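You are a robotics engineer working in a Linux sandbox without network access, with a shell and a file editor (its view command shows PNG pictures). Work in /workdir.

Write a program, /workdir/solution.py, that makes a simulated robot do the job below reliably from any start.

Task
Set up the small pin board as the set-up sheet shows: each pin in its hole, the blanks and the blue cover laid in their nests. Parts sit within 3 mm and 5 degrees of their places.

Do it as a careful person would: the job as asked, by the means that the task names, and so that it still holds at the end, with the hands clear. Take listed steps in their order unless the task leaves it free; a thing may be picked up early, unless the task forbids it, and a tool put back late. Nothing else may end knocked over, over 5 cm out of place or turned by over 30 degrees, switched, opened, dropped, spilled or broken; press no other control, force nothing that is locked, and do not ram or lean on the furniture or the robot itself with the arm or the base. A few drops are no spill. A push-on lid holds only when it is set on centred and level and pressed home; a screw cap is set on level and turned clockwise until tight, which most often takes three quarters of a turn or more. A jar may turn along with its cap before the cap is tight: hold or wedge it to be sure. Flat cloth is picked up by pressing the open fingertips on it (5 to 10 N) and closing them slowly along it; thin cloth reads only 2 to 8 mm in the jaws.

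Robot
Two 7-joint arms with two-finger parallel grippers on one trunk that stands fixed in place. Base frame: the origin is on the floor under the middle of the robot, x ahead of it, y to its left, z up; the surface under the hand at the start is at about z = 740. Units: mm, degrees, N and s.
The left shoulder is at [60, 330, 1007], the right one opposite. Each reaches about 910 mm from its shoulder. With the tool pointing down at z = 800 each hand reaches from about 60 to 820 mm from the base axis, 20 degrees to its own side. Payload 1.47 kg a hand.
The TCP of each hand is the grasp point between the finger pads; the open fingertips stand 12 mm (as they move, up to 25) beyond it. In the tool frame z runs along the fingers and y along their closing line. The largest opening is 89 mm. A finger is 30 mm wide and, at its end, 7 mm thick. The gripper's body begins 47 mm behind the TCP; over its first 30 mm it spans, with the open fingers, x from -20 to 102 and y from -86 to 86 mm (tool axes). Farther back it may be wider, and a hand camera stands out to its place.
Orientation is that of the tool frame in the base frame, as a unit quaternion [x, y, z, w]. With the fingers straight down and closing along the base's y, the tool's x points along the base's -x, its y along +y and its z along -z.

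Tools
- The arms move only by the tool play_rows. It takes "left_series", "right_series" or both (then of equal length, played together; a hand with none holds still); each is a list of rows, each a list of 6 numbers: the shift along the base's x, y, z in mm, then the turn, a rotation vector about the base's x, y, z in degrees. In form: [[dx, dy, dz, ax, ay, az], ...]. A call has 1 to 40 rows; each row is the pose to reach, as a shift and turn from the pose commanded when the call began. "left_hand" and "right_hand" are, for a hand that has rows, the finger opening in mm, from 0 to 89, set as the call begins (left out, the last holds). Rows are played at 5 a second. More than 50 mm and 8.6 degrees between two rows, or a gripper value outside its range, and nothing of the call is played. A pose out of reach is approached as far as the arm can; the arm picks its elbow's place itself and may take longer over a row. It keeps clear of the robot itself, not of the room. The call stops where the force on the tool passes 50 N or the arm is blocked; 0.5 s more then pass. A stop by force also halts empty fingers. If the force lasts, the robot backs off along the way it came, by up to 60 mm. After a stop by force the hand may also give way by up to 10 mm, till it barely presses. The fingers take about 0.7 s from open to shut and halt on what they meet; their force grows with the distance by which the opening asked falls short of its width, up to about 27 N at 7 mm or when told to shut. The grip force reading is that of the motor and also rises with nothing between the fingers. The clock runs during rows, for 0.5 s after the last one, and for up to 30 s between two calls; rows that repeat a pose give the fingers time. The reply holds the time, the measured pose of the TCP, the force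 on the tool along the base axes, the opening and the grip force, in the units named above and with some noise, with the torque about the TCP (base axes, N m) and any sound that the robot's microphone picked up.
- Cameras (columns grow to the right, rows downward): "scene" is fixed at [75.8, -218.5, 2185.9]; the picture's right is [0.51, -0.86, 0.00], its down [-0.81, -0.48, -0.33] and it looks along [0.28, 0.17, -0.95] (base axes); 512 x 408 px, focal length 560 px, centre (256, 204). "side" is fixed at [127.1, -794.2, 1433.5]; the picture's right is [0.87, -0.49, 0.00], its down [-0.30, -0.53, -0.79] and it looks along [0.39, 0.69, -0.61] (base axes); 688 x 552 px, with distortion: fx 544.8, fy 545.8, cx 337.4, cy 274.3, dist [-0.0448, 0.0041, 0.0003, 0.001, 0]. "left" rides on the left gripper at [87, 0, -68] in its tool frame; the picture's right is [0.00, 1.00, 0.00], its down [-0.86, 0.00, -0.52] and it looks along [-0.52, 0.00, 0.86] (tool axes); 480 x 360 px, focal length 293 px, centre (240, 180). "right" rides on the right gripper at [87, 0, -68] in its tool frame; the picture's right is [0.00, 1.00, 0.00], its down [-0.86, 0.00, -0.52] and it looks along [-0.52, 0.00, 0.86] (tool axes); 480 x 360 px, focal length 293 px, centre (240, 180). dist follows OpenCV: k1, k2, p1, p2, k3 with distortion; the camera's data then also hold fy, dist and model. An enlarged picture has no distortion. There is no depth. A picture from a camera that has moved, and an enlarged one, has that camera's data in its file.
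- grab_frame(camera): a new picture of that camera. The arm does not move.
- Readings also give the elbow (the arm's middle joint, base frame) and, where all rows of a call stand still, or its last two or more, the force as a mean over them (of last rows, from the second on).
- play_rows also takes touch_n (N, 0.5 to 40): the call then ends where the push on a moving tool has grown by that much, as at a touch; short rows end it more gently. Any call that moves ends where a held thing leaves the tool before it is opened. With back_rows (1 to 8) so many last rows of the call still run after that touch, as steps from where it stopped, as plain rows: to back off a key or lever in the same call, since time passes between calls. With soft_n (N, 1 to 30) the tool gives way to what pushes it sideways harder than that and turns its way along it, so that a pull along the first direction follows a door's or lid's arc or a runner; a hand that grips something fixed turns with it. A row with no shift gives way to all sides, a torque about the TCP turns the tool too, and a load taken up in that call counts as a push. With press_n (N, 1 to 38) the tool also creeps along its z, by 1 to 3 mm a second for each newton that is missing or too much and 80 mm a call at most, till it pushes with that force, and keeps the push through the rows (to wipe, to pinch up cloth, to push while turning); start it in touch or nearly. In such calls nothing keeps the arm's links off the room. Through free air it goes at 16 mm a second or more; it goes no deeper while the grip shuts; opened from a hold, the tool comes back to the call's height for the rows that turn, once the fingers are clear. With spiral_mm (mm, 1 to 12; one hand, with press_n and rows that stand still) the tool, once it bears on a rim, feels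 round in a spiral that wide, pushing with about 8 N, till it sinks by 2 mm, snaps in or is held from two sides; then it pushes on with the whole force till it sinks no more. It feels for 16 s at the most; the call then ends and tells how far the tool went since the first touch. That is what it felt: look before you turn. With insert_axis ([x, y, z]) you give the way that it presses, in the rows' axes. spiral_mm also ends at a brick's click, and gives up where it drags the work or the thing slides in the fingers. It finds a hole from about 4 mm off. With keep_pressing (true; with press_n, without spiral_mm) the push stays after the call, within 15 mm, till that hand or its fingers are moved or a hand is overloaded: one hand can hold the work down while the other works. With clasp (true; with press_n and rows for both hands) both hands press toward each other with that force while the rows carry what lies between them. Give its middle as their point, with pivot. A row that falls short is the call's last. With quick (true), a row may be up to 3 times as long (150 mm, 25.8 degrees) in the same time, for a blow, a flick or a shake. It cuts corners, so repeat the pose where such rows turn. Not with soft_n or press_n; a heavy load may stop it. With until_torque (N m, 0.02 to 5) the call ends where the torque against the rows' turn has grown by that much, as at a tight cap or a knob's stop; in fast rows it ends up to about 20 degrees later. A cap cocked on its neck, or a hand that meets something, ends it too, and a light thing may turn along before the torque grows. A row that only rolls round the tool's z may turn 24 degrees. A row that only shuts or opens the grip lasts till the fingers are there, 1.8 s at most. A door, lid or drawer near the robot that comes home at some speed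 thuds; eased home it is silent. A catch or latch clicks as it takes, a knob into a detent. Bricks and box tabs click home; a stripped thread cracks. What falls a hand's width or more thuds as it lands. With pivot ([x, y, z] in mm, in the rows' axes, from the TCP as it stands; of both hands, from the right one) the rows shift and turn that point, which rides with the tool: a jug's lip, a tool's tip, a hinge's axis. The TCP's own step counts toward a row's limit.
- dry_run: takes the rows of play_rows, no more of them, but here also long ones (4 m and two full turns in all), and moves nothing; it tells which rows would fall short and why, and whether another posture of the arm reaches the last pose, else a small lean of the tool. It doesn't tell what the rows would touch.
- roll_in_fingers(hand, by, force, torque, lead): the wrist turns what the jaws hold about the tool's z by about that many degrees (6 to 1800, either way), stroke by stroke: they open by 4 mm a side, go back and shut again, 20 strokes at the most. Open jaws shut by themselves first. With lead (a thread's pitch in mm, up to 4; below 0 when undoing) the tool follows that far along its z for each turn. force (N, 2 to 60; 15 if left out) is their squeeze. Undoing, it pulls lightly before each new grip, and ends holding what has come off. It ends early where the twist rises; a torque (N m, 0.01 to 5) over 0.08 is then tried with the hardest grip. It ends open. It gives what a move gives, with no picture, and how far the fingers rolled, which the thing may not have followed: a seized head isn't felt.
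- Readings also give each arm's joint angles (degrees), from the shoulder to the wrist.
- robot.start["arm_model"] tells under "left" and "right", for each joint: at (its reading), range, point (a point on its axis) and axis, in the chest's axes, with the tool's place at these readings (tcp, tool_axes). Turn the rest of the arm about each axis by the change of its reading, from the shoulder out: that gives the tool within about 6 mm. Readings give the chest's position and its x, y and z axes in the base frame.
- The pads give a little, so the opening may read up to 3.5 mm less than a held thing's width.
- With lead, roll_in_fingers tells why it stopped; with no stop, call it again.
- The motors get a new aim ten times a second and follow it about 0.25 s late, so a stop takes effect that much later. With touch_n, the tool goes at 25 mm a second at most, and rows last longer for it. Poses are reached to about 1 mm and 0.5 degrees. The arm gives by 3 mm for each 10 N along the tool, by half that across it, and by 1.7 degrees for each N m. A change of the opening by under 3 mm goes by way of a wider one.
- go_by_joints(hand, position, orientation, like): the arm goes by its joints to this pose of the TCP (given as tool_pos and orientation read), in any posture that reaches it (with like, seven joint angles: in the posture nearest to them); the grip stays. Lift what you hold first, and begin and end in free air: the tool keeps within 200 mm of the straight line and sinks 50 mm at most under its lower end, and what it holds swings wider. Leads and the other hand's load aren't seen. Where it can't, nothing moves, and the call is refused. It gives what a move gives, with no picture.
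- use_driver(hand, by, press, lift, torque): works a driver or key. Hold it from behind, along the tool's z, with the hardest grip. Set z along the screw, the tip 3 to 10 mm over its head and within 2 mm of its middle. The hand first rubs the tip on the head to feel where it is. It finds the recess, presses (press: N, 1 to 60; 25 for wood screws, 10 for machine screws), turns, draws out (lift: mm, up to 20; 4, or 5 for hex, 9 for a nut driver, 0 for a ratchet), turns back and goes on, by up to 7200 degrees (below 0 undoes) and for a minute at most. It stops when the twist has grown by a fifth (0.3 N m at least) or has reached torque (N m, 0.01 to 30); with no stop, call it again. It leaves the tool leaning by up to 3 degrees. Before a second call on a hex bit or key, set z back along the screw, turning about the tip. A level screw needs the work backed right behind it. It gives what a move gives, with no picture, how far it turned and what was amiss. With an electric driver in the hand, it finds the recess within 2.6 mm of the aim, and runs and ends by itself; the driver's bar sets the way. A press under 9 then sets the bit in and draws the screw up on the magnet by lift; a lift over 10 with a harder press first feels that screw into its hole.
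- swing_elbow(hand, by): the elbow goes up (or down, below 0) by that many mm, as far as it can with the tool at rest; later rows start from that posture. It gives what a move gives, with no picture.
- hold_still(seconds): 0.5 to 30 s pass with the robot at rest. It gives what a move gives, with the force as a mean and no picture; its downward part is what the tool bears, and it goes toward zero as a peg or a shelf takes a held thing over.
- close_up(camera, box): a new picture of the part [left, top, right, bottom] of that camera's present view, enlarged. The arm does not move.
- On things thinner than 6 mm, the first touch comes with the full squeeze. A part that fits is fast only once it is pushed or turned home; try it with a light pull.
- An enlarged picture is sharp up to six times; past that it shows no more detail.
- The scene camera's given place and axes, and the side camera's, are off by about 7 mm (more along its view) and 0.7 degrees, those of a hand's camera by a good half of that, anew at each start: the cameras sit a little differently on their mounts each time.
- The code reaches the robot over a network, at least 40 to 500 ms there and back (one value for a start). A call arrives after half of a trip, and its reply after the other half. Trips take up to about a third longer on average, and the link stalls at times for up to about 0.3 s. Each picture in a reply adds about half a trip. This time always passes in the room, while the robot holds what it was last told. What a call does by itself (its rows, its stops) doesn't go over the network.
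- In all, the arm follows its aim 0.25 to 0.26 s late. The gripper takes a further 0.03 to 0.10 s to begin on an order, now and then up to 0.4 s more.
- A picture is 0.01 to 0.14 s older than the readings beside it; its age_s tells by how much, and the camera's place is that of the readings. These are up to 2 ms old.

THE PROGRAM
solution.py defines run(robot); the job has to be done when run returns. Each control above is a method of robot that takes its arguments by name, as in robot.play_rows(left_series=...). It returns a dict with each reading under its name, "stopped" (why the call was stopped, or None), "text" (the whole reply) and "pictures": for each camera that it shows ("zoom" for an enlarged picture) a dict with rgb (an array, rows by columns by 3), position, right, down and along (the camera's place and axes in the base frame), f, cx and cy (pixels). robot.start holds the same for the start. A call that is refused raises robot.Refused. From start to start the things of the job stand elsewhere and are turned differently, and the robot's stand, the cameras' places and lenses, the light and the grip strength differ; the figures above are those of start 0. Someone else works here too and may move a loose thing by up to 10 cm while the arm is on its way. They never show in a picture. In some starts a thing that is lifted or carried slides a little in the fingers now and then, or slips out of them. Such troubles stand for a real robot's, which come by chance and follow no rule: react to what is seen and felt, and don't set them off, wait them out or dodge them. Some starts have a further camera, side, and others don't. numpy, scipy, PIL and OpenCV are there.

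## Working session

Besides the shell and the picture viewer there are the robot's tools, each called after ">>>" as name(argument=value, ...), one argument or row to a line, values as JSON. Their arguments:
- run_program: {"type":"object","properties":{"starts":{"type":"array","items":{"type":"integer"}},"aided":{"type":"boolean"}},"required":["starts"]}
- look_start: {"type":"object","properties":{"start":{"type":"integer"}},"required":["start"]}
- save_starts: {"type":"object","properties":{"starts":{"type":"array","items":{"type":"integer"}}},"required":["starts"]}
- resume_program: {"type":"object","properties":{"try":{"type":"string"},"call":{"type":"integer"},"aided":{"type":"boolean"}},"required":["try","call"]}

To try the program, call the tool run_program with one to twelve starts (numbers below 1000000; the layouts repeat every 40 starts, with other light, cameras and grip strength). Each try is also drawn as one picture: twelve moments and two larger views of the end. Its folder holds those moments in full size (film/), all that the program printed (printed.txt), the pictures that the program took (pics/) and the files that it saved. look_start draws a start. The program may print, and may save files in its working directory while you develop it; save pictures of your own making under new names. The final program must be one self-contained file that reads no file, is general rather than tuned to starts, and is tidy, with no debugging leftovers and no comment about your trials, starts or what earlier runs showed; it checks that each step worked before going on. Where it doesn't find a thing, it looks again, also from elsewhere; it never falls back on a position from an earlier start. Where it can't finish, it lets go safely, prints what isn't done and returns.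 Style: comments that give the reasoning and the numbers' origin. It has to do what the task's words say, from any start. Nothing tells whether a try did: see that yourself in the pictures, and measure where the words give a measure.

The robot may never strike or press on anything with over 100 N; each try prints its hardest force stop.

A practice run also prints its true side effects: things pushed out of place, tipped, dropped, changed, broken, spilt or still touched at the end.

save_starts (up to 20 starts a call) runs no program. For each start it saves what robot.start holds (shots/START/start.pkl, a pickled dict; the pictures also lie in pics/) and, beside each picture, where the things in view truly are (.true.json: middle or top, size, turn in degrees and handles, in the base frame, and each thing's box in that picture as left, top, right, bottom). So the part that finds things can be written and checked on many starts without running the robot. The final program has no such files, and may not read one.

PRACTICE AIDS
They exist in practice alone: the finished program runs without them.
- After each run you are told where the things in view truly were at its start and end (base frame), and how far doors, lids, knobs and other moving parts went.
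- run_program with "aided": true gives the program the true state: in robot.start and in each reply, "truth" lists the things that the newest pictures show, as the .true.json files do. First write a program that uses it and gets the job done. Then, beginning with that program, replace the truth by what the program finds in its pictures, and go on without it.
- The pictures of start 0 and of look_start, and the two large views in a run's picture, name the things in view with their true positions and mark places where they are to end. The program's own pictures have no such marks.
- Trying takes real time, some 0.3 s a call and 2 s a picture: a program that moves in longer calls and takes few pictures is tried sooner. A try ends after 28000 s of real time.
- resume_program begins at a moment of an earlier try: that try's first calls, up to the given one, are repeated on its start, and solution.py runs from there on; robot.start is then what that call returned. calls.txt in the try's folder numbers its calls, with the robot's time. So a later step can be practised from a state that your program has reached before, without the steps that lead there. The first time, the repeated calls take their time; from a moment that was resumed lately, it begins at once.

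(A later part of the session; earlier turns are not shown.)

>>> resume_program(
  try="014_start29",
  call=587,
  aided=true,
)

```text
start 29: the program ran to its end; ended at 1196 s after 60 calls; force stops 2, the hardest at 50 N; side effects: none; picture: runs/015_start29/film.png
truly, at the start (base frame, mm): nest pin middle [476.0, 451.0, 771.0], turned 146.0 degrees; nest pin middle [311.0, 121.0, 771.0], turned -171.0 degrees; nest pin middle [489.0, 241.0, 771.0], turned -121.0 degrees; nest pin middle [418.0, 516.0, 771.0], turned -143.0 degrees; nest pin middle [480.0, 491.0, 771.0], turned -13.0 degrees; nest pin middle [349.0, 469.0, 771.0], turned 90.0 degrees; nest pin middle [637.0, 104.0, 771.0], turned 141.0 degrees; nest pin middle [595.0, 225.0, 771.0], turned 3.0 degrees; nest pin middle [284.0, 410.0, 771.0], turned -111.0 degrees; nest pin middle [277.0, 356.0, 771.0], turned -178.0 degrees; nest pin middle [297.0, 167.0, 771.0], turned -62.0 degrees; strip blank middle [346.0, -255.0, 761.0], turned -99.0 degrees; strip blank middle [504.0, -282.0, 761.0], turned -99.0 degrees; notched blank middle [425.0, -268.0, 761.0], turned -99.0 degrees; notched blank middle [583.0, -295.0, 761.0], turned -99.0 degrees; pierced blank middle [575.0, 318.0, 761.0], turned -96.0 degrees
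truly, at the end (base frame, mm): nest pin middle [571.0, 64.0, 778.0], turned 131.0 degrees; nest pin middle [539.0, -32.0, 778.0], turned 166.0 degrees; nest pin middle [571.0, -128.0, 778.0], turned 169.0 degrees; nest pin middle [539.0, 160.0, 778.0], turned -143.0 degrees; nest pin middle [571.0, 128.0, 778.0], turned -34.0 degrees; nest pin middle [411.0, 160.0, 778.0], turned 84.0 degrees; nest pin middle [411.0, -128.0, 778.0], turned 112.0 degrees; nest pin middle [443.0, 64.0, 778.0], turned -18.0 degrees; nest pin middle [443.0, 128.0, 778.0], turned -117.0 degrees; nest pin middle [411.0, -32.0, 778.0], turned 176.0 degrees; nest pin middle [571.0, -64.0, 778.0], turned -78.0 degrees; strip blank middle [539.0, 92.0, 763.0], turned -90.0 degrees; strip blank middle [539.0, 92.0, 761.0], turned -90.0 degrees; notched blank middle [535.0, -93.0, 763.0], turned -91.0 degrees; notched blank middle [539.0, -94.0, 761.0], turned -91.0 degrees; pierced blank middle [460.0, -75.0, 761.0], turned -90.0 degrees
a [475. -79. 761.] z 782.2 roll 0.0 pitch -0.3 op 54.2 Fz 2.3 T [0.04, 0.05, 0.03] -> z 786.0 roll 0.4 pitch -0.2 op 0.0 Fz 9.3 T [0.05, 0.03, -0.02]
b [492. -80. 761.] z 782.9 roll 0.3 pitch 0.2 op 66.5 Fz 2.7 T [-0.01, -0.12, -0.01] -> z 788.0 roll 0.2 pitch -0.4 op 0.2 Fz 0.3 T [0.01, -0.03, -0.02]
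c [488. -79. 761.] z 783.1 roll 0.4 pitch 0.2 op 59.3 Fz 7.0 T [-0.02, -0.24, 0.01] -> z 787.8 roll 0.3 pitch 0.3 op 0.1 Fz 6.8 T [-0.05, -0.04, 0.0]
d [492. -77. 761.] z 783.1 roll 0.9 pitch 0.2 op 58.9 Fz 7.4 T [0.01, -0.25, 0.0] -> z 786.1 roll 0.7 pitch -0.1 op 40.7 Fz 7.4 T [0.03, -0.08, 0.03]
e [489. -77. 761.] z 781.7 roll 0.6 pitch 0.0 op 61.0 Fz 15.0 T [-0.09, -0.05, 0.05] -> z 788.3 roll 0.9 pitch 0.1 op 30.1 Fz 1.6 T [-0.02, 0.04, 0.03]
f [488. -74. 761.] z 785.0 roll 0.2 pitch 0.0 op 58.1 Fz 0.5 T [0.02, 0.0, -0.01] -> z 786.5 roll 0.0 pitch 0.0 op 0.0 Fz 1.7 T [0.03, -0.02, 0.01]
g [460. -74. 761.] z 781.5 roll 0.0 pitch 0.0 op 57.8 Fz 2.3 T [0.01, 0.02, 0.01] -> z 786.1 roll 0.0 pitch 0.0 op 39.1 Fz -0.1 T [-0.03, -0.01, -0.01]
```

```bash
cd /workdir && ls && wc -l src/*.py && cat build.sh && cat tmp/dev.py && ls tmp | head -100
```

```text
__pycache__
build.sh
pics
runs
shots
solution.py
src
start0
tmp
  152 src/10_base.py
   88 src/20_view.py
   88 src/30_board.py
  145 src/40_shapes.py
  322 src/50_find.py
  186 src/60_arm.py
  229 src/70_plan.py
  361 src/80_job.py
 1571 total
#!/bin/bash
cd /workdir; cat src/*.py "$@" > solution.py; python3 -m py_compile solution.py

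# ---- development harness (never part of the final file)
import pickle, time, traceback
np.set_printoptions(suppress=True,precision=1,linewidth=250)
LOG=open('log.txt','w'); T0=time.time(); G={'t':0,'n':0,'truth':None}
def log(*a): print(f"{G['t']:.0f}",*a,file=LOG,flush=True)
class Spy:
    def __init__(s,r): s.r=r; s.start=r.start; s.Refused=r.Refused
    def __getattr__(s,n):
        def f(**k):
            try: r=getattr(s.r,n)(**k)
            except s.r.Refused as e: log('REFUSED',n,e); raise
            G['truth']=r.get('truth',G['truth']); G['t']=r.get('time_s',G['t'])
            if n=='dry_run':
                if 'fall short' in r['text']: log('DRY',r['text'][:300].replace('\n',' '))
                elif 'every row is in reach' not in r['text']: log('DRY?',r['text'][:300].replace('\n',' '))
            elif n in('play_rows','go_by_joints'):
                a=k.get('hand') or ('left' if 'left_series' in k else 'right')
                o={x:y for x,y in k.items() if not x.endswith('series') and x not in('position','orientation','like','insert_axis')}
                log('   .',a[0],len(k.get(a+'_series',[])),o,np.array(r[a+'_tool_pos']),'op',r[a+'_opening'],'F',np.array(r[a+'_wrist_force']),'J',np.array(r[a+'_joint angles']).round(),'el',round(r[a+'_elbow'][2]),(r['stopped'] or '')[:90])
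            return r
        return f
def _wrap(cls,name,post=None,pre=None):
    o=getattr(cls,name)
    def f(*a,**k):
        x=pre(*a,**k) if pre else None
        try: r=o(*a,**k)
        except Failed as e:
            log('FAIL in',name,e); raise
        if post: post(r,x,*a,**k)
        return r
    setattr(cls,name,staticmethod(f) if isinstance(cls.__dict__[name],staticmethod) else f)
def _dump(v,x,*a,**k):
    G['n']+=1
    pickle.dump(dict(png=cv2.imencode('.png',v.rgb)[1],f=v.f,cx=v.centre[0]+.5,cy=v.centre[1]+.5,arm=v.arm.name,p=v.tool.p,R=v.tool.R,opening=v.opening,cast=v.arm.cast,gm=(v.arm.given_mount.p,v.arm.given_mount.R),m=(v.arm.mount.p,v.arm.mount.R),truth=G['truth']),open(f"v{G['n']:03d}.pkl",'wb'))
def _true(shape,pose):
    T=[t for t in G['truth'] or [] if shape.name in t['name']]
    if not T: return ''
    t=min(T,key=lambda t:np.linalg.norm(pose.p-t['centre'])); return f"err {pose.p-t['centre']} tilt {pose.tilt:.0f}/{t['tilt']}"
def _t(t): return f"{t.shape.name} {t.pose.p} tilt {t.pose.tilt:.0f} yaw {t.pose.yaw:.0f} m {t.merit:.2f}"
def _rec(kind,*things):
    with open('fits.pk','ab') as f: pickle.dump((G['n'],kind,[(t.shape.name,t.pose.p,t.pose.R,t.merit) for t in things]),f)
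def _stock(r,x,s,views):
    log('STOCK v',G['n']-len(views)+1,G['n'],len(s.things),len(s.fixtures),f'real {time.time()-T0:.0f}'); _rec('scene',*s.besides(None))
    for t in s.things:
        if t not in x: log('  +',_t(t),_true(t.shape,t.pose))
    for t in x:
        if t not in s.things: log('  -',_t(t))
def _insp(r,x,s,arm,t):
    _rec('inspect',t); log(' inspect v',G['n'],_t(t),'moved',t.pose.p-x.p,_true(t.shape,t.pose))
def _meas(r,x,arm):
    l=arm.load
    _rec('held',Thing(l.shape,arm.pose@l.pose,l.merit)); log(' held v',G['n'],f'm {l.merit:.2f} slid',l.pose.p-x.p,turn_of(l.pose.R@x.R.T),_true(l.shape,arm.pose@l.pose))
_wrap(Arm,'look',_dump)
_wrap(Job,'take_stock',_stock,lambda s,v:list(s.things))
_wrap(Job,'inspect',_insp,lambda s,a,t:(_rec('expect',t),t.pose)[1])
_wrap(Job,'measure_load',_meas,lambda a:(_rec('expect',Thing(a.load.shape,a.pose@a.load.pose)),a.load.pose)[1])
_wrap(Job,'transfer',pre=lambda s,t,w:log('MOVE',_t(t),'->',w.place.name,w.arm.name,f'cost {w.cost:.1f} op {w.opening} tilts {180-w.pick.tilt:.0f} {180-w.put.tilt:.0f} camz {w.pick.R[2,0]:.1f}'))
_wrap(Job,'shove',pre=lambda s,t,a,touch,st,sh:log('SHOVE',_t(t),a.name,st,sh))
_wrap(Job,'advance',pre=lambda s,p,l:_rec('scene',*s.besides(None)))
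_wrap(Job,'survey'); _wrap(Job,'get_to_know_the_bench'); _wrap(Job,'check_the_board')
_print=print
def print(*a,**k):
    if 'file' in k: return _print(*a,**k)
    log('PRINT',*a); _print(str(a[0]).replace('Looking again: ','').replace('the ','')[:50])
def run(robot):
    j=Job(Spy(robot))
    try: j.run()
    except Exception: log(traceback.format_exc()); raise
    if j.board: log('END',f'real {time.time()-T0:.0f} cpu {time.process_time():.0f} pics',G['n'],'board',*j.board.p.round(2),round(j.board.yaw,2))
Job.MOST_SETBACKS=5
L.sh
S.sh
V.py
a.png
b.png
cal.py
chaos.py
dev.py
ds.pk
ds.py
e1.py
e2.py
e3.py
e4.py
e5.py
e6.py
e7.py
e8.py
ed.py
exp2.py
exp3.py
exp4.py
exp_survey.py
feat.pk
lib0.py
mont.py
off.py
pk2png.py
scene0.pkl
scene17.pkl
scene23.pkl
scene24.pkl
scene26.pkl
scene36.pkl
scene4.pkl
scene9.pkl
scenes0.png
scenes12.png
scenes24.png
scenes36.png
sheet.py
sight.pk
t1.py
t10.py
t11.py
t12.py
t13.py
t14.py
t15.pk
t15.py
t16.py
t17.py
t18.pk
t18.py
t19.py
t2.py
t20.py
t21.py
t22.py
t3.out
t3.py
t4.py
t5.py
t6.py
t7.py
t8.py
t9.py
```

```bash
cd /workdir && cat src/10_base.py src/20_view.py src/30_board.py src/40_shapes.py
```

```text
"""Set up the small pin board as its set-up sheet shows.

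The board's grid of holes serves as the ruler: it calibrates both hand cameras.
Every part is then found by matching its known outline to the edges in several
pictures, is looked at again just before it is gripped, is measured in the
fingers before it is set down, and is checked where it lies.

Units are mm, degrees and N, in the robot's base frame unless said otherwise.
"""
from contextlib import suppress
from dataclasses import dataclass
from functools import cached_property, lru_cache, partial
from itertools import islice, product

import cv2
import numpy as np
from scipy.ndimage import maximum_filter
from scipy.optimize import least_squares
from scipy.spatial.transform import Rotation

# ---------------------------------------------------------------------------
# The job
# ---------------------------------------------------------------------------

# Heights and sizes of the bench and its parts, measured on them.
TABLE_Z, BOARD_Z = 740.0, 760.0                  # the pin block and the blanks' ribs are as high as the board
PITCH, COLUMNS, ROWS = 32.0, "ABCDEFGHIJK", 7
PIN_LENGTH, PIN_RADIUS = 63.0, 8.0
SPIGOT_LENGTH, SPIGOT_RADIUS = 14.0, 5.0         # the narrow end, which goes in the hole
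SEAT_Z = BOARD_Z - SPIGOT_LENGTH                 # the tip of a pin that is home
SAFE_Z = 828.0                                   # 19 mm over the seated pins, the tallest things
PAD_HALF_WIDTH = 15.3

UP = np.array([0.0, 0.0, 1.0])


class Failed(Exception):
    """A step did not work out: why, and which things are not as they seemed."""

    def __init__(self, why, *mistaken):
        super().__init__(why)
        self.mistaken = mistaken


# ---------------------------------------------------------------------------
# Geometry
# ---------------------------------------------------------------------------

def unit(v):
    return v / np.maximum(np.linalg.norm(v, axis=-1, keepdims=True), 1e-9)


def wrap(angle, period=360.0):
    return (angle + period / 2) % period - period / 2


def bearing(v):
    return float(np.degrees(np.arctan2(v[1], v[0])))


def heading(angle):
    return np.array([np.cos(np.radians(angle)), np.sin(np.radians(angle)), 0.0])


def turn(rotvec):
    return Rotation.from_rotvec(rotvec, degrees=True).as_matrix()


def turn_of(matrix):
    return Rotation.from_matrix(matrix).as_rotvec(degrees=True)


def swing(a, b):
    """Rotation vector of the shortest turn from direction a to direction b."""
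    normal = np.cross(a, b)
    return unit(normal) * np.degrees(np.arctan2(np.linalg.norm(normal), a @ b))


@dataclass(frozen=True, eq=False)
class Pose:
    """A frame: its origin p and its axes, the columns of R."""
    p: np.ndarray
    R: np.ndarray

    @staticmethod
    def flat(x, y, z, yaw=0.0):
        return Pose(np.array([x, y, z], float), turn(UP * yaw))

    def __matmul__(self, other):
        return Pose(self.out(other.p), self.R @ other.R)

    def inverse(self):
        return Pose(-self.p @ self.R, self.R.T)

    def out(self, points):
        return np.asarray(points, float) @ self.R.T + self.p

    def into(self, points):
        return (np.asarray(points, float) - self.p) @ self.R

    def shifted(self, by):
        return Pose(self.p + by, self.R)

    @property
    def axis(self):
        return self.R[:, 2]

    @property
    def yaw(self):
        return bearing(self.R[:, 0])

    @property
    def tilt(self):
        return float(np.degrees(np.arccos(np.clip(self.axis[2], -1, 1))))


def pointing_down(yaw, lean=0.0):
    """Tool axes with the camera on the side 'yaw' and the fingers leaning to that side."""
    return turn(UP * yaw) @ np.diag([1.0, -1.0, -1.0]) @ turn([0.0, lean, 0.0])


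def hole_on_board(name):
    """A hole such as 'B7' in the board's frame: x from A to K, y from 1 to 7, 0 in the middle."""
    return PITCH * np.array([COLUMNS.index(name[0]) - len(COLUMNS) // 2,
                             int(name[1]) - 1 - ROWS // 2, 0.0])


HOLES = {f"{c}{r}": hole_on_board(f"{c}{r}") for c in COLUMNS for r in range(1, ROWS + 1)}


def tip_reach(opening):
    """How far the fingertips stand beyond the TCP; they move on an arc (measured by touch)."""
    return float(np.interp(opening, [0, 16, 30, 40, 48, 56, 70, 80, 89],
                           [24.8, 25.3, 24.9, 24.1, 23.1, 21.8, 18.6, 15.5, 12.0]))


@lru_cache
def finger_boxes(opening):
    """Both fingers as boxes (low corner, high corner) in the tool frame, from their outline."""
    y, z = opening / 2, tip_reach(opening)
    one = np.array([[(-PAD_HALF_WIDTH, y, z - 40), (PAD_HALF_WIDTH, y + 7, z)],
                    [(-9, y, z - 43), (9, y + 14, z - 7)],                # the pad's backing
                    [(-14, y + 3, z - 70), (14, y + 24, z - 40)],         # knuckle
                    [(-14, y + 24, z - 75), (14, y + 38, z - 50)],        # links, which flare out
                    [(-10, y + 38, z - 90), (10, y + 52, z - 58)]])
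    return np.concatenate([one, np.sort(one * [1, -1, 1], axis=1)])


def corners(box):
    return np.array(list(product(*np.transpose(box))))


# ---------------------------------------------------------------------------
# Pictures
# ---------------------------------------------------------------------------

MATERIALS = ("steel", "blue", "colourless")
FAINT_EDGE = 4.0        # grey levels per pixel; about the grain of the cameras


class View:
    """A hand camera's picture, placed by the tool's pose and the arm's camera mount."""

    def __init__(self, picture, arm):
        self.rgb, self.f = picture["rgb"], picture["f"]
        # The camera data count from a pixel's corner, arrays from its middle.
        self.centre = np.array([picture["cx"], picture["cy"]]) - 0.5
        self.arm, self.tool, self.opening = arm, arm.pose, arm.opening

    @property
    def camera(self):
        return self.tool @ self.arm.mount

    def project(self, points):
        q = self.camera.into(points)
        return self.f * q[..., :2] / np.maximum(q[..., 2:], 1.0) + self.centre

    def on_level(self, pixels, z):
        camera = self.camera
        rays = np.c_[(pixels - self.centre) / self.f, np.ones(len(pixels))] @ camera.R.T
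        return camera.p + rays * (z - camera.p[2]) / np.minimum(rays[:, 2:], -1e-3)

    def pixels_per_mm(self, point):
        return self.f / max(self.camera.into(point)[2], 1.0)

    @cached_property
    def colours(self):
        return contrast_colours(self.rgb)

    @cached_property
    def materials(self):
        # Glare is white whatever the tint, so all colours are cut off at the same level.
        return material_map(np.minimum(self.rgb / self.arm.cast, 255 / self.arm.cast.max()))

    def shows(self, points):
        return sample(self.clear, self.project(points)) > 0.99

    @cached_property
    def clear(self):
        """1 where the picture shows the room, 0 where the fingers hide it."""
        mask = np.ones(self.rgb.shape[:2], np.float32)
        for low, high in finger_boxes(self.opening):
            box = corners([low - 0.5, high + 0.5])
            hull = cv2.convexHull(self.project(self.tool.out(box)).round().astype(np.int32))
            cv2.fillConvexPoly(mask, hull, 0.0)
        return mask


def sample(image, pixels):
    """Interpolated image values at an array of pixel positions; 0 outside the picture."""
    flat = np.clip(pixels, -9, 9999).astype(np.float32).reshape(-1, 2)
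    # remap takes two-dimensional maps with sides under 32768.
    padded = np.pad(flat, ((0, 256 - len(flat) % 256), (0, 0))).reshape(-1, 256, 2)
    values = cv2.remap(image, padded, None, cv2.INTER_LINEAR)
    return values.reshape(-1, *image.shape[2:])[:len(flat)].reshape(pixels.shape[:-1] + image.shape[2:])


def contrast_colours(rgb):
    """Brightness and two colour differences. Grey steel can be as bright as the green mat,
    so colour has to count toward an edge."""
    mix = np.float32([[0.33, 0.34, 0.33], [-1.2, 1.2, 0.0], [0.0, -0.7, 0.7]])
    return cv2.GaussianBlur(cv2.transform(rgb.astype(np.float32), mix), None, 0.7)


def ramp(value, zero, one):
    return np.clip((value - zero) / (one - zero), 0, 1)


def material_map(rgb):
    """For each pixel, from 0 to 1, how well it passes for each of MATERIALS.

    Only colour ratios and loose limits on brightness are used, as the exposure varies.
    """
    r, g, b = cv2.split(cv2.GaussianBlur(rgb.astype(np.float32), None, 0.8) + 8)
    green, blue, light = np.log(g * g / (r * b)) / 2, np.log(b / r), (r + g + b) / 3
    neutral = ramp(green, 0.15, 0.08) * ramp(blue, 0.35, 0.2)    # the mat's green is 0.17
    glare = ramp(light, 190, 225)
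    return cv2.merge([neutral * ramp(light, 35, 65), np.maximum(ramp(blue, 0.2, 0.4), glare / 2), neutral])


# ---------------------------------------------------------------------------
# The board, and the hand cameras' calibration on it
# ---------------------------------------------------------------------------

BORE_Z = BOARD_Z - 1.8      # a hole turns black below its chamfer


def hole_spots(view):
    """Pixel positions of the black spots that have the size of a hole (10 mm) at board height."""
    fine = 3
    grey = cv2.cvtColor(view.rgb, cv2.COLOR_RGB2GRAY)
    # Sheen changes the plate from dark to white, so black is judged against the surroundings.
    around = cv2.resize(cv2.medianBlur(grey, 35), None, fx=fine, fy=fine)
    grey = cv2.resize(grey, None, fx=fine, fy=fine, interpolation=cv2.INTER_CUBIC)
    _, _, stats, middles = cv2.connectedComponentsWithStats((grey < 0.4 * around).astype(np.uint8))
    pixels = (middles + 0.5) / fine - 0.5
    camera = view.camera
    height = camera.p[2] - BORE_Z
    seen = camera.into(view.on_level(pixels, BORE_Z))
    area = stats[:, cv2.CC_STAT_AREA] * (seen[:, 2] / view.f / fine) ** 2 * seen[:, 2] / height
    steep = np.linalg.norm(seen, axis=1) < 1.45 * height     # within 46 degrees of straight down
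    return pixels[(area > 35) & (area < 130) & steep & (sample(view.clear, pixels) > 0.99)]


def find_board(view):
    """The board's pose from one picture of all of it, or None. Row 1 faces the robot."""
    spots = view.on_level(hole_spots(view), BORE_Z)[:, :2]
    if len(spots) < len(HOLES) / 2:
        return None

    def phases(lattice):
        yaw, pitch = lattice
        return np.exp(2j * np.pi * spots @ turn(UP * yaw)[:2, :2] / pitch).sum(axis=0)

    # Before its calibration the camera may misjudge the scale by a few per cent.
    yaw, pitch = max(product(np.arange(-135, -45, 0.5), PITCH * np.arange(0.93, 1.07, 0.005)),
                     key=lambda lattice: np.abs(phases(lattice)).sum())
    axes, offset = turn(UP * yaw)[:2, :2], np.angle(phases((yaw, pitch))) / (2 * np.pi)
    steps = spots @ axes / pitch - offset
    nodes = np.unique(steps.round()[np.abs(steps - steps.round()).max(axis=1) < 0.12], axis=0)
    inside = (np.abs(nodes[:, None] - nodes) <= [len(COLUMNS) // 2, ROWS // 2]).all(axis=2).sum(axis=1)
    # The window of 11 by 7 holes must fit clearly better than one shifted by a row or column.
    if len(nodes) < len(HOLES) / 2 or np.sort(inside)[-1] < np.sort(inside)[-2] + 3:
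        return None
    return Pose.flat(*axes @ (nodes[inside.argmax()] + offset) * pitch, BOARD_Z, yaw)


def calibrate(views, board):
    """Fit the board's pose and the camera mounts to the holes seen; returns the board.

    The mounts are given to some 4 mm only, while a pin needs about 1 mm. Pictures with the hand
    turned different ways tell a mount's error from the board's place.
    """
    arms = list(dict.fromkeys(view.arm for view in views))
    bores = np.array(list(HOLES.values())) + UP * (BORE_Z - BOARD_Z)
    spots = [hole_spots(view) for view in views]

    def apply(x):
        for arm, error in zip(arms, x[3:].reshape(-1, 6)):
            arm.mount = arm.given_mount @ Pose(error[:3], turn(error[3:]))
        return Pose.flat(x[0], x[1], BOARD_Z, x[2])

    def misfit(x, pairs):
        places = apply(x).out(bores)
        return np.concatenate([(view.project(places[index]) - pixels).ravel()
                               for view, index, pixels in pairs] + [0.05 * x[3:]])

    x = np.r_[board.p[:2], board.yaw, np.zeros(6 * len(arms))]
    for gate in (13.0, 5.0, 2.0):       # mm between a spot and its hole; half a pitch is 16
        places, pairs = apply(x).out(bores), []
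        for view, pixels in zip(views, spots):
            gaps = np.linalg.norm(view.on_level(pixels, BORE_Z)[:, None] - places, axis=2)
            near = gaps.min(axis=1) < gate
            pairs.append((view, gaps.argmin(axis=1)[near], pixels[near]))
        fit = least_squares(misfit, x, args=(pairs,), loss="soft_l1", f_scale=0.4)
        x = fit.x
    if len(fit.fun) < 4 * len(HOLES) or np.median(np.abs(fit.fun)) > 0.6:
        raise Failed("the holes seen do not fit the board")
    return apply(x)


def colour_cast(views, board):
    """A camera's tint, as factors on red, green and blue: the board's plate is a plain grey."""
    plate = board.out(np.array(list(HOLES.values())) * 0.8 + [PITCH / 2, PITCH / 2, 0])
    seen = np.concatenate([sample(view.rgb, view.project(plate[view.shows(plate)])) for view in views]) + 1.0
    return np.median(seen / seen.mean(axis=1, keepdims=True), axis=0)


# ---------------------------------------------------------------------------
# Shapes of the things, from measuring them
# ---------------------------------------------------------------------------

def trace(line, step):
    """Evenly spread points on a chain of straight pieces, and its direction at each."""
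    line = np.asarray(line, float)
    run = np.r_[0, np.cumsum(np.linalg.norm(np.diff(line, axis=0), axis=1))]
    at = np.linspace(0, run[-1], max(int(run[-1] / step), 8) + 1)
    ends = np.column_stack([np.interp(at, run, column) for column in line.T])
    return (ends[1:] + ends[:-1]) / 2, unit(np.diff(ends, axis=0))


def joined(traces):
    return tuple(np.concatenate(each) for each in zip(*traces))


def rounded(length, width, radius, x=0.0, y=0.0):
    """A closed rectangle with round corners; slots and circles are its limiting cases."""
    ring = [[x, y, 0] + np.sign(heading(quarter + 45)) * [length / 2 - radius, width / 2 - radius, 0]
            + radius * heading(quarter + angle)
            for quarter in range(0, 360, 90) for angle in range(0, 91, 10)]
    return np.array(ring + ring[:1])


def circle(diameter, x=0.0, y=0.0):
    return rounded(diameter, diameter, diameter / 2, x, y)


def lattice(length, width, step):
    xs, ys = (np.linspace(-side / 2, side / 2, int(side / step) + 2) for side in (length, width))
    return np.array(list(product(xs, ys, [0.0])))


def outside(excess):
    """Distance to a box or cylinder, below 0 inside, from how far points exceed each half size."""
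    return np.linalg.norm(np.maximum(excess, 0), axis=-1) + np.minimum(excess.max(axis=-1), 0)


class Plate:
    """A flat thing. Its frame is in the middle of its top face, with x along its length."""

    long_axis = heading(0)

    def __init__(self, name, size, material="colourless", cutouts=(), rim=None):
        self.name, self.material = name, MATERIALS.index(material)
        self.length, self.width, self.height = size
        self.symmetry = 180 if rim is None else 360
        rim = rounded(self.length, self.width, 3) if rim is None else rim
        self.outline = joined(trace(line, 2.5) for line in (rim, *cutouts))
        self.skin = lattice(self.length - 12, self.width - 12, 12)
        self.hull = np.concatenate([trace(rim, 6)[0] - UP * z for z in (0, self.height)])

    def edges(self, eye):
        return self.outline

    def distance(self, points):
        half = np.array([self.length, self.width, self.height]) / 2
        return outside(np.abs(points + UP * half[2]) - half)


class Pin:
    """A nest pin. Its frame is in its middle, with z from the spigot to the domed head."""

    name, material, width, long_axis = "pin", MATERIALS.index("steel"), 2 * PIN_RADIUS, UP
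    top, shoulder, tip = PIN_LENGTH / 2, SPIGOT_LENGTH - PIN_LENGTH / 2, -PIN_LENGTH / 2
    # Profiles as (radius, z) from the bottom up.
    spigot = [(0, tip), (4.3, tip), (SPIGOT_RADIUS, tip + 0.7), (SPIGOT_RADIUS, shoulder)]
    body = [(0, shoulder), (PIN_RADIUS, shoulder), (PIN_RADIUS, top - 5), (7.0, top - 2.4), (4.7, top), (0, top)]
    face = trace(circle(9.4) + UP * top, 1.8)
    skin = np.outer(np.linspace(shoulder + 7, top - 8, 21), UP)
    rings = spigot + body + [(PIN_RADIUS, z) for z in range(-12, 24, 5)]
    hull = np.array([radius * heading(angle) + UP * z for radius, z in rings for angle in range(0, 360, 30) if radius])

    def edges(self, eye):
        """The outline as seen from eye: where the turned surface faces away from it."""
        def outline(profile):
            """The faces of the profile turn away at some angle round the axis; arcs link these."""
            line = []
            for (r0, z0), (r1, z1) in zip(profile, profile[1:]):
                cosine = (r0 + (r1 - r0) / max(z1 - z0, 1e-6) * (eye[2] - z0)) / (np.hypot(*eye[:2]) + 1e-6)
                angle = np.arccos(np.clip(cosine, -1, 1))
                line += [(r0, a, z0) for a in np.linspace(line[-1][1] if line else angle, angle, 7) if r0]
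                line += [(r1, angle, z1)] if r1 else []
            r, a, z = np.transpose(line)
            toward = np.arctan2(eye[1], eye[0])
            return joined(trace(np.c_[r * np.cos(toward + side * a), r * np.sin(toward + side * a), z], 1.8)
                          for side in (1, -1))

        lines = [outline(self.spigot), outline(self.body)]
        if eye[2] > self.top + 0.4 * np.hypot(*eye[:2]):
            lines.append(self.face)
        points, directions = joined(lines)
        # Pieces in the plane through eye and axis only link arcs; the body may hide the spigot.
        across = unit(np.cross(UP, eye))
        shown = (np.abs(points @ across) > 1.0) | (np.abs(directions @ across) > 0.9)
        if eye[2] > self.shoulder + 1:
            rays = eye - points
            passing = points + rays * (self.shoulder - points[:, 2:]) / np.maximum(rays[:, 2:], 1.0)
            shown &= (points[:, 2] > self.shoulder - 0.01) | (np.hypot(*passing.T[:2]) > PIN_RADIUS)
        return points[shown], directions[shown]

    def distance(self, points):
        r, z = np.hypot(points[..., 0], points[..., 1]), points[..., 2]
        return np.minimum(*(outside(np.stack([r - radius, z - self.top, bottom - z], axis=-1))
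                            for radius, bottom in ((PIN_RADIUS, self.shoulder), (SPIGOT_RADIUS, self.tip))))


PIN = Pin()
STRIP = Plate("strip blank", (120, 48, 2), "steel", [circle(5.8, x, y) for x in (-50, 50) for y in (-14, 14)])
NOTCHED = Plate("notched blank", (104, 48, 2), "steel", [rounded(48, 6, 3, -9)],
                rim=np.r_[rounded(104, 48, 3)[:30], [[32, -24, 0], [52, -4, 0], [52, 21, 0]]])
PIERCED = Plate("pierced blank", (128, 48, 2), "steel",
                [circle(17.6, x) for x in (-48, 48)] + [rounded(44, 4, 2, 0, y) for y in (-10, 10)])
COVER = Plate("blue cover", (110, 48, 18), "blue", [rounded(4, 24, 0.5, x) for x in (-9, 0, 9)])
PARTS = (STRIP, NOTCHED, PIERCED, COVER)

# What stays where it is, and must not be hit.
BOARD = Plate("pin board", (384, 256, 20))
BLOCK = Plate("pin block", (186, 140, 20), cutouts=[circle(11, x, y) for x in (-69, -23, 23, 69) for y in (-46, 0, 46)])
RIB = Plate("rib under a blank", (100, 22, 20))
SHEET = Plate("sheet", (430, 310, 500))      # taken as solid behind, where its stand is
SHEET_SLOPE = 62.0


@dataclass(eq=False)
class Thing:
    shape: object
    pose: Pose
    merit: float = 1.0      # how well it was seen
    moves: int = 0          # how often it has been handled

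    @property
    def hull(self):
        return self.pose.out(self.shape.hull)

    def distance(self, points):
        return self.shape.distance(self.pose.into(points))


def clearance(points, things):
    """The least distance from the points to the table and the things."""
    return min([points[:, 2].min() - TABLE_Z] + [thing.distance(points).min() for thing in things])
```

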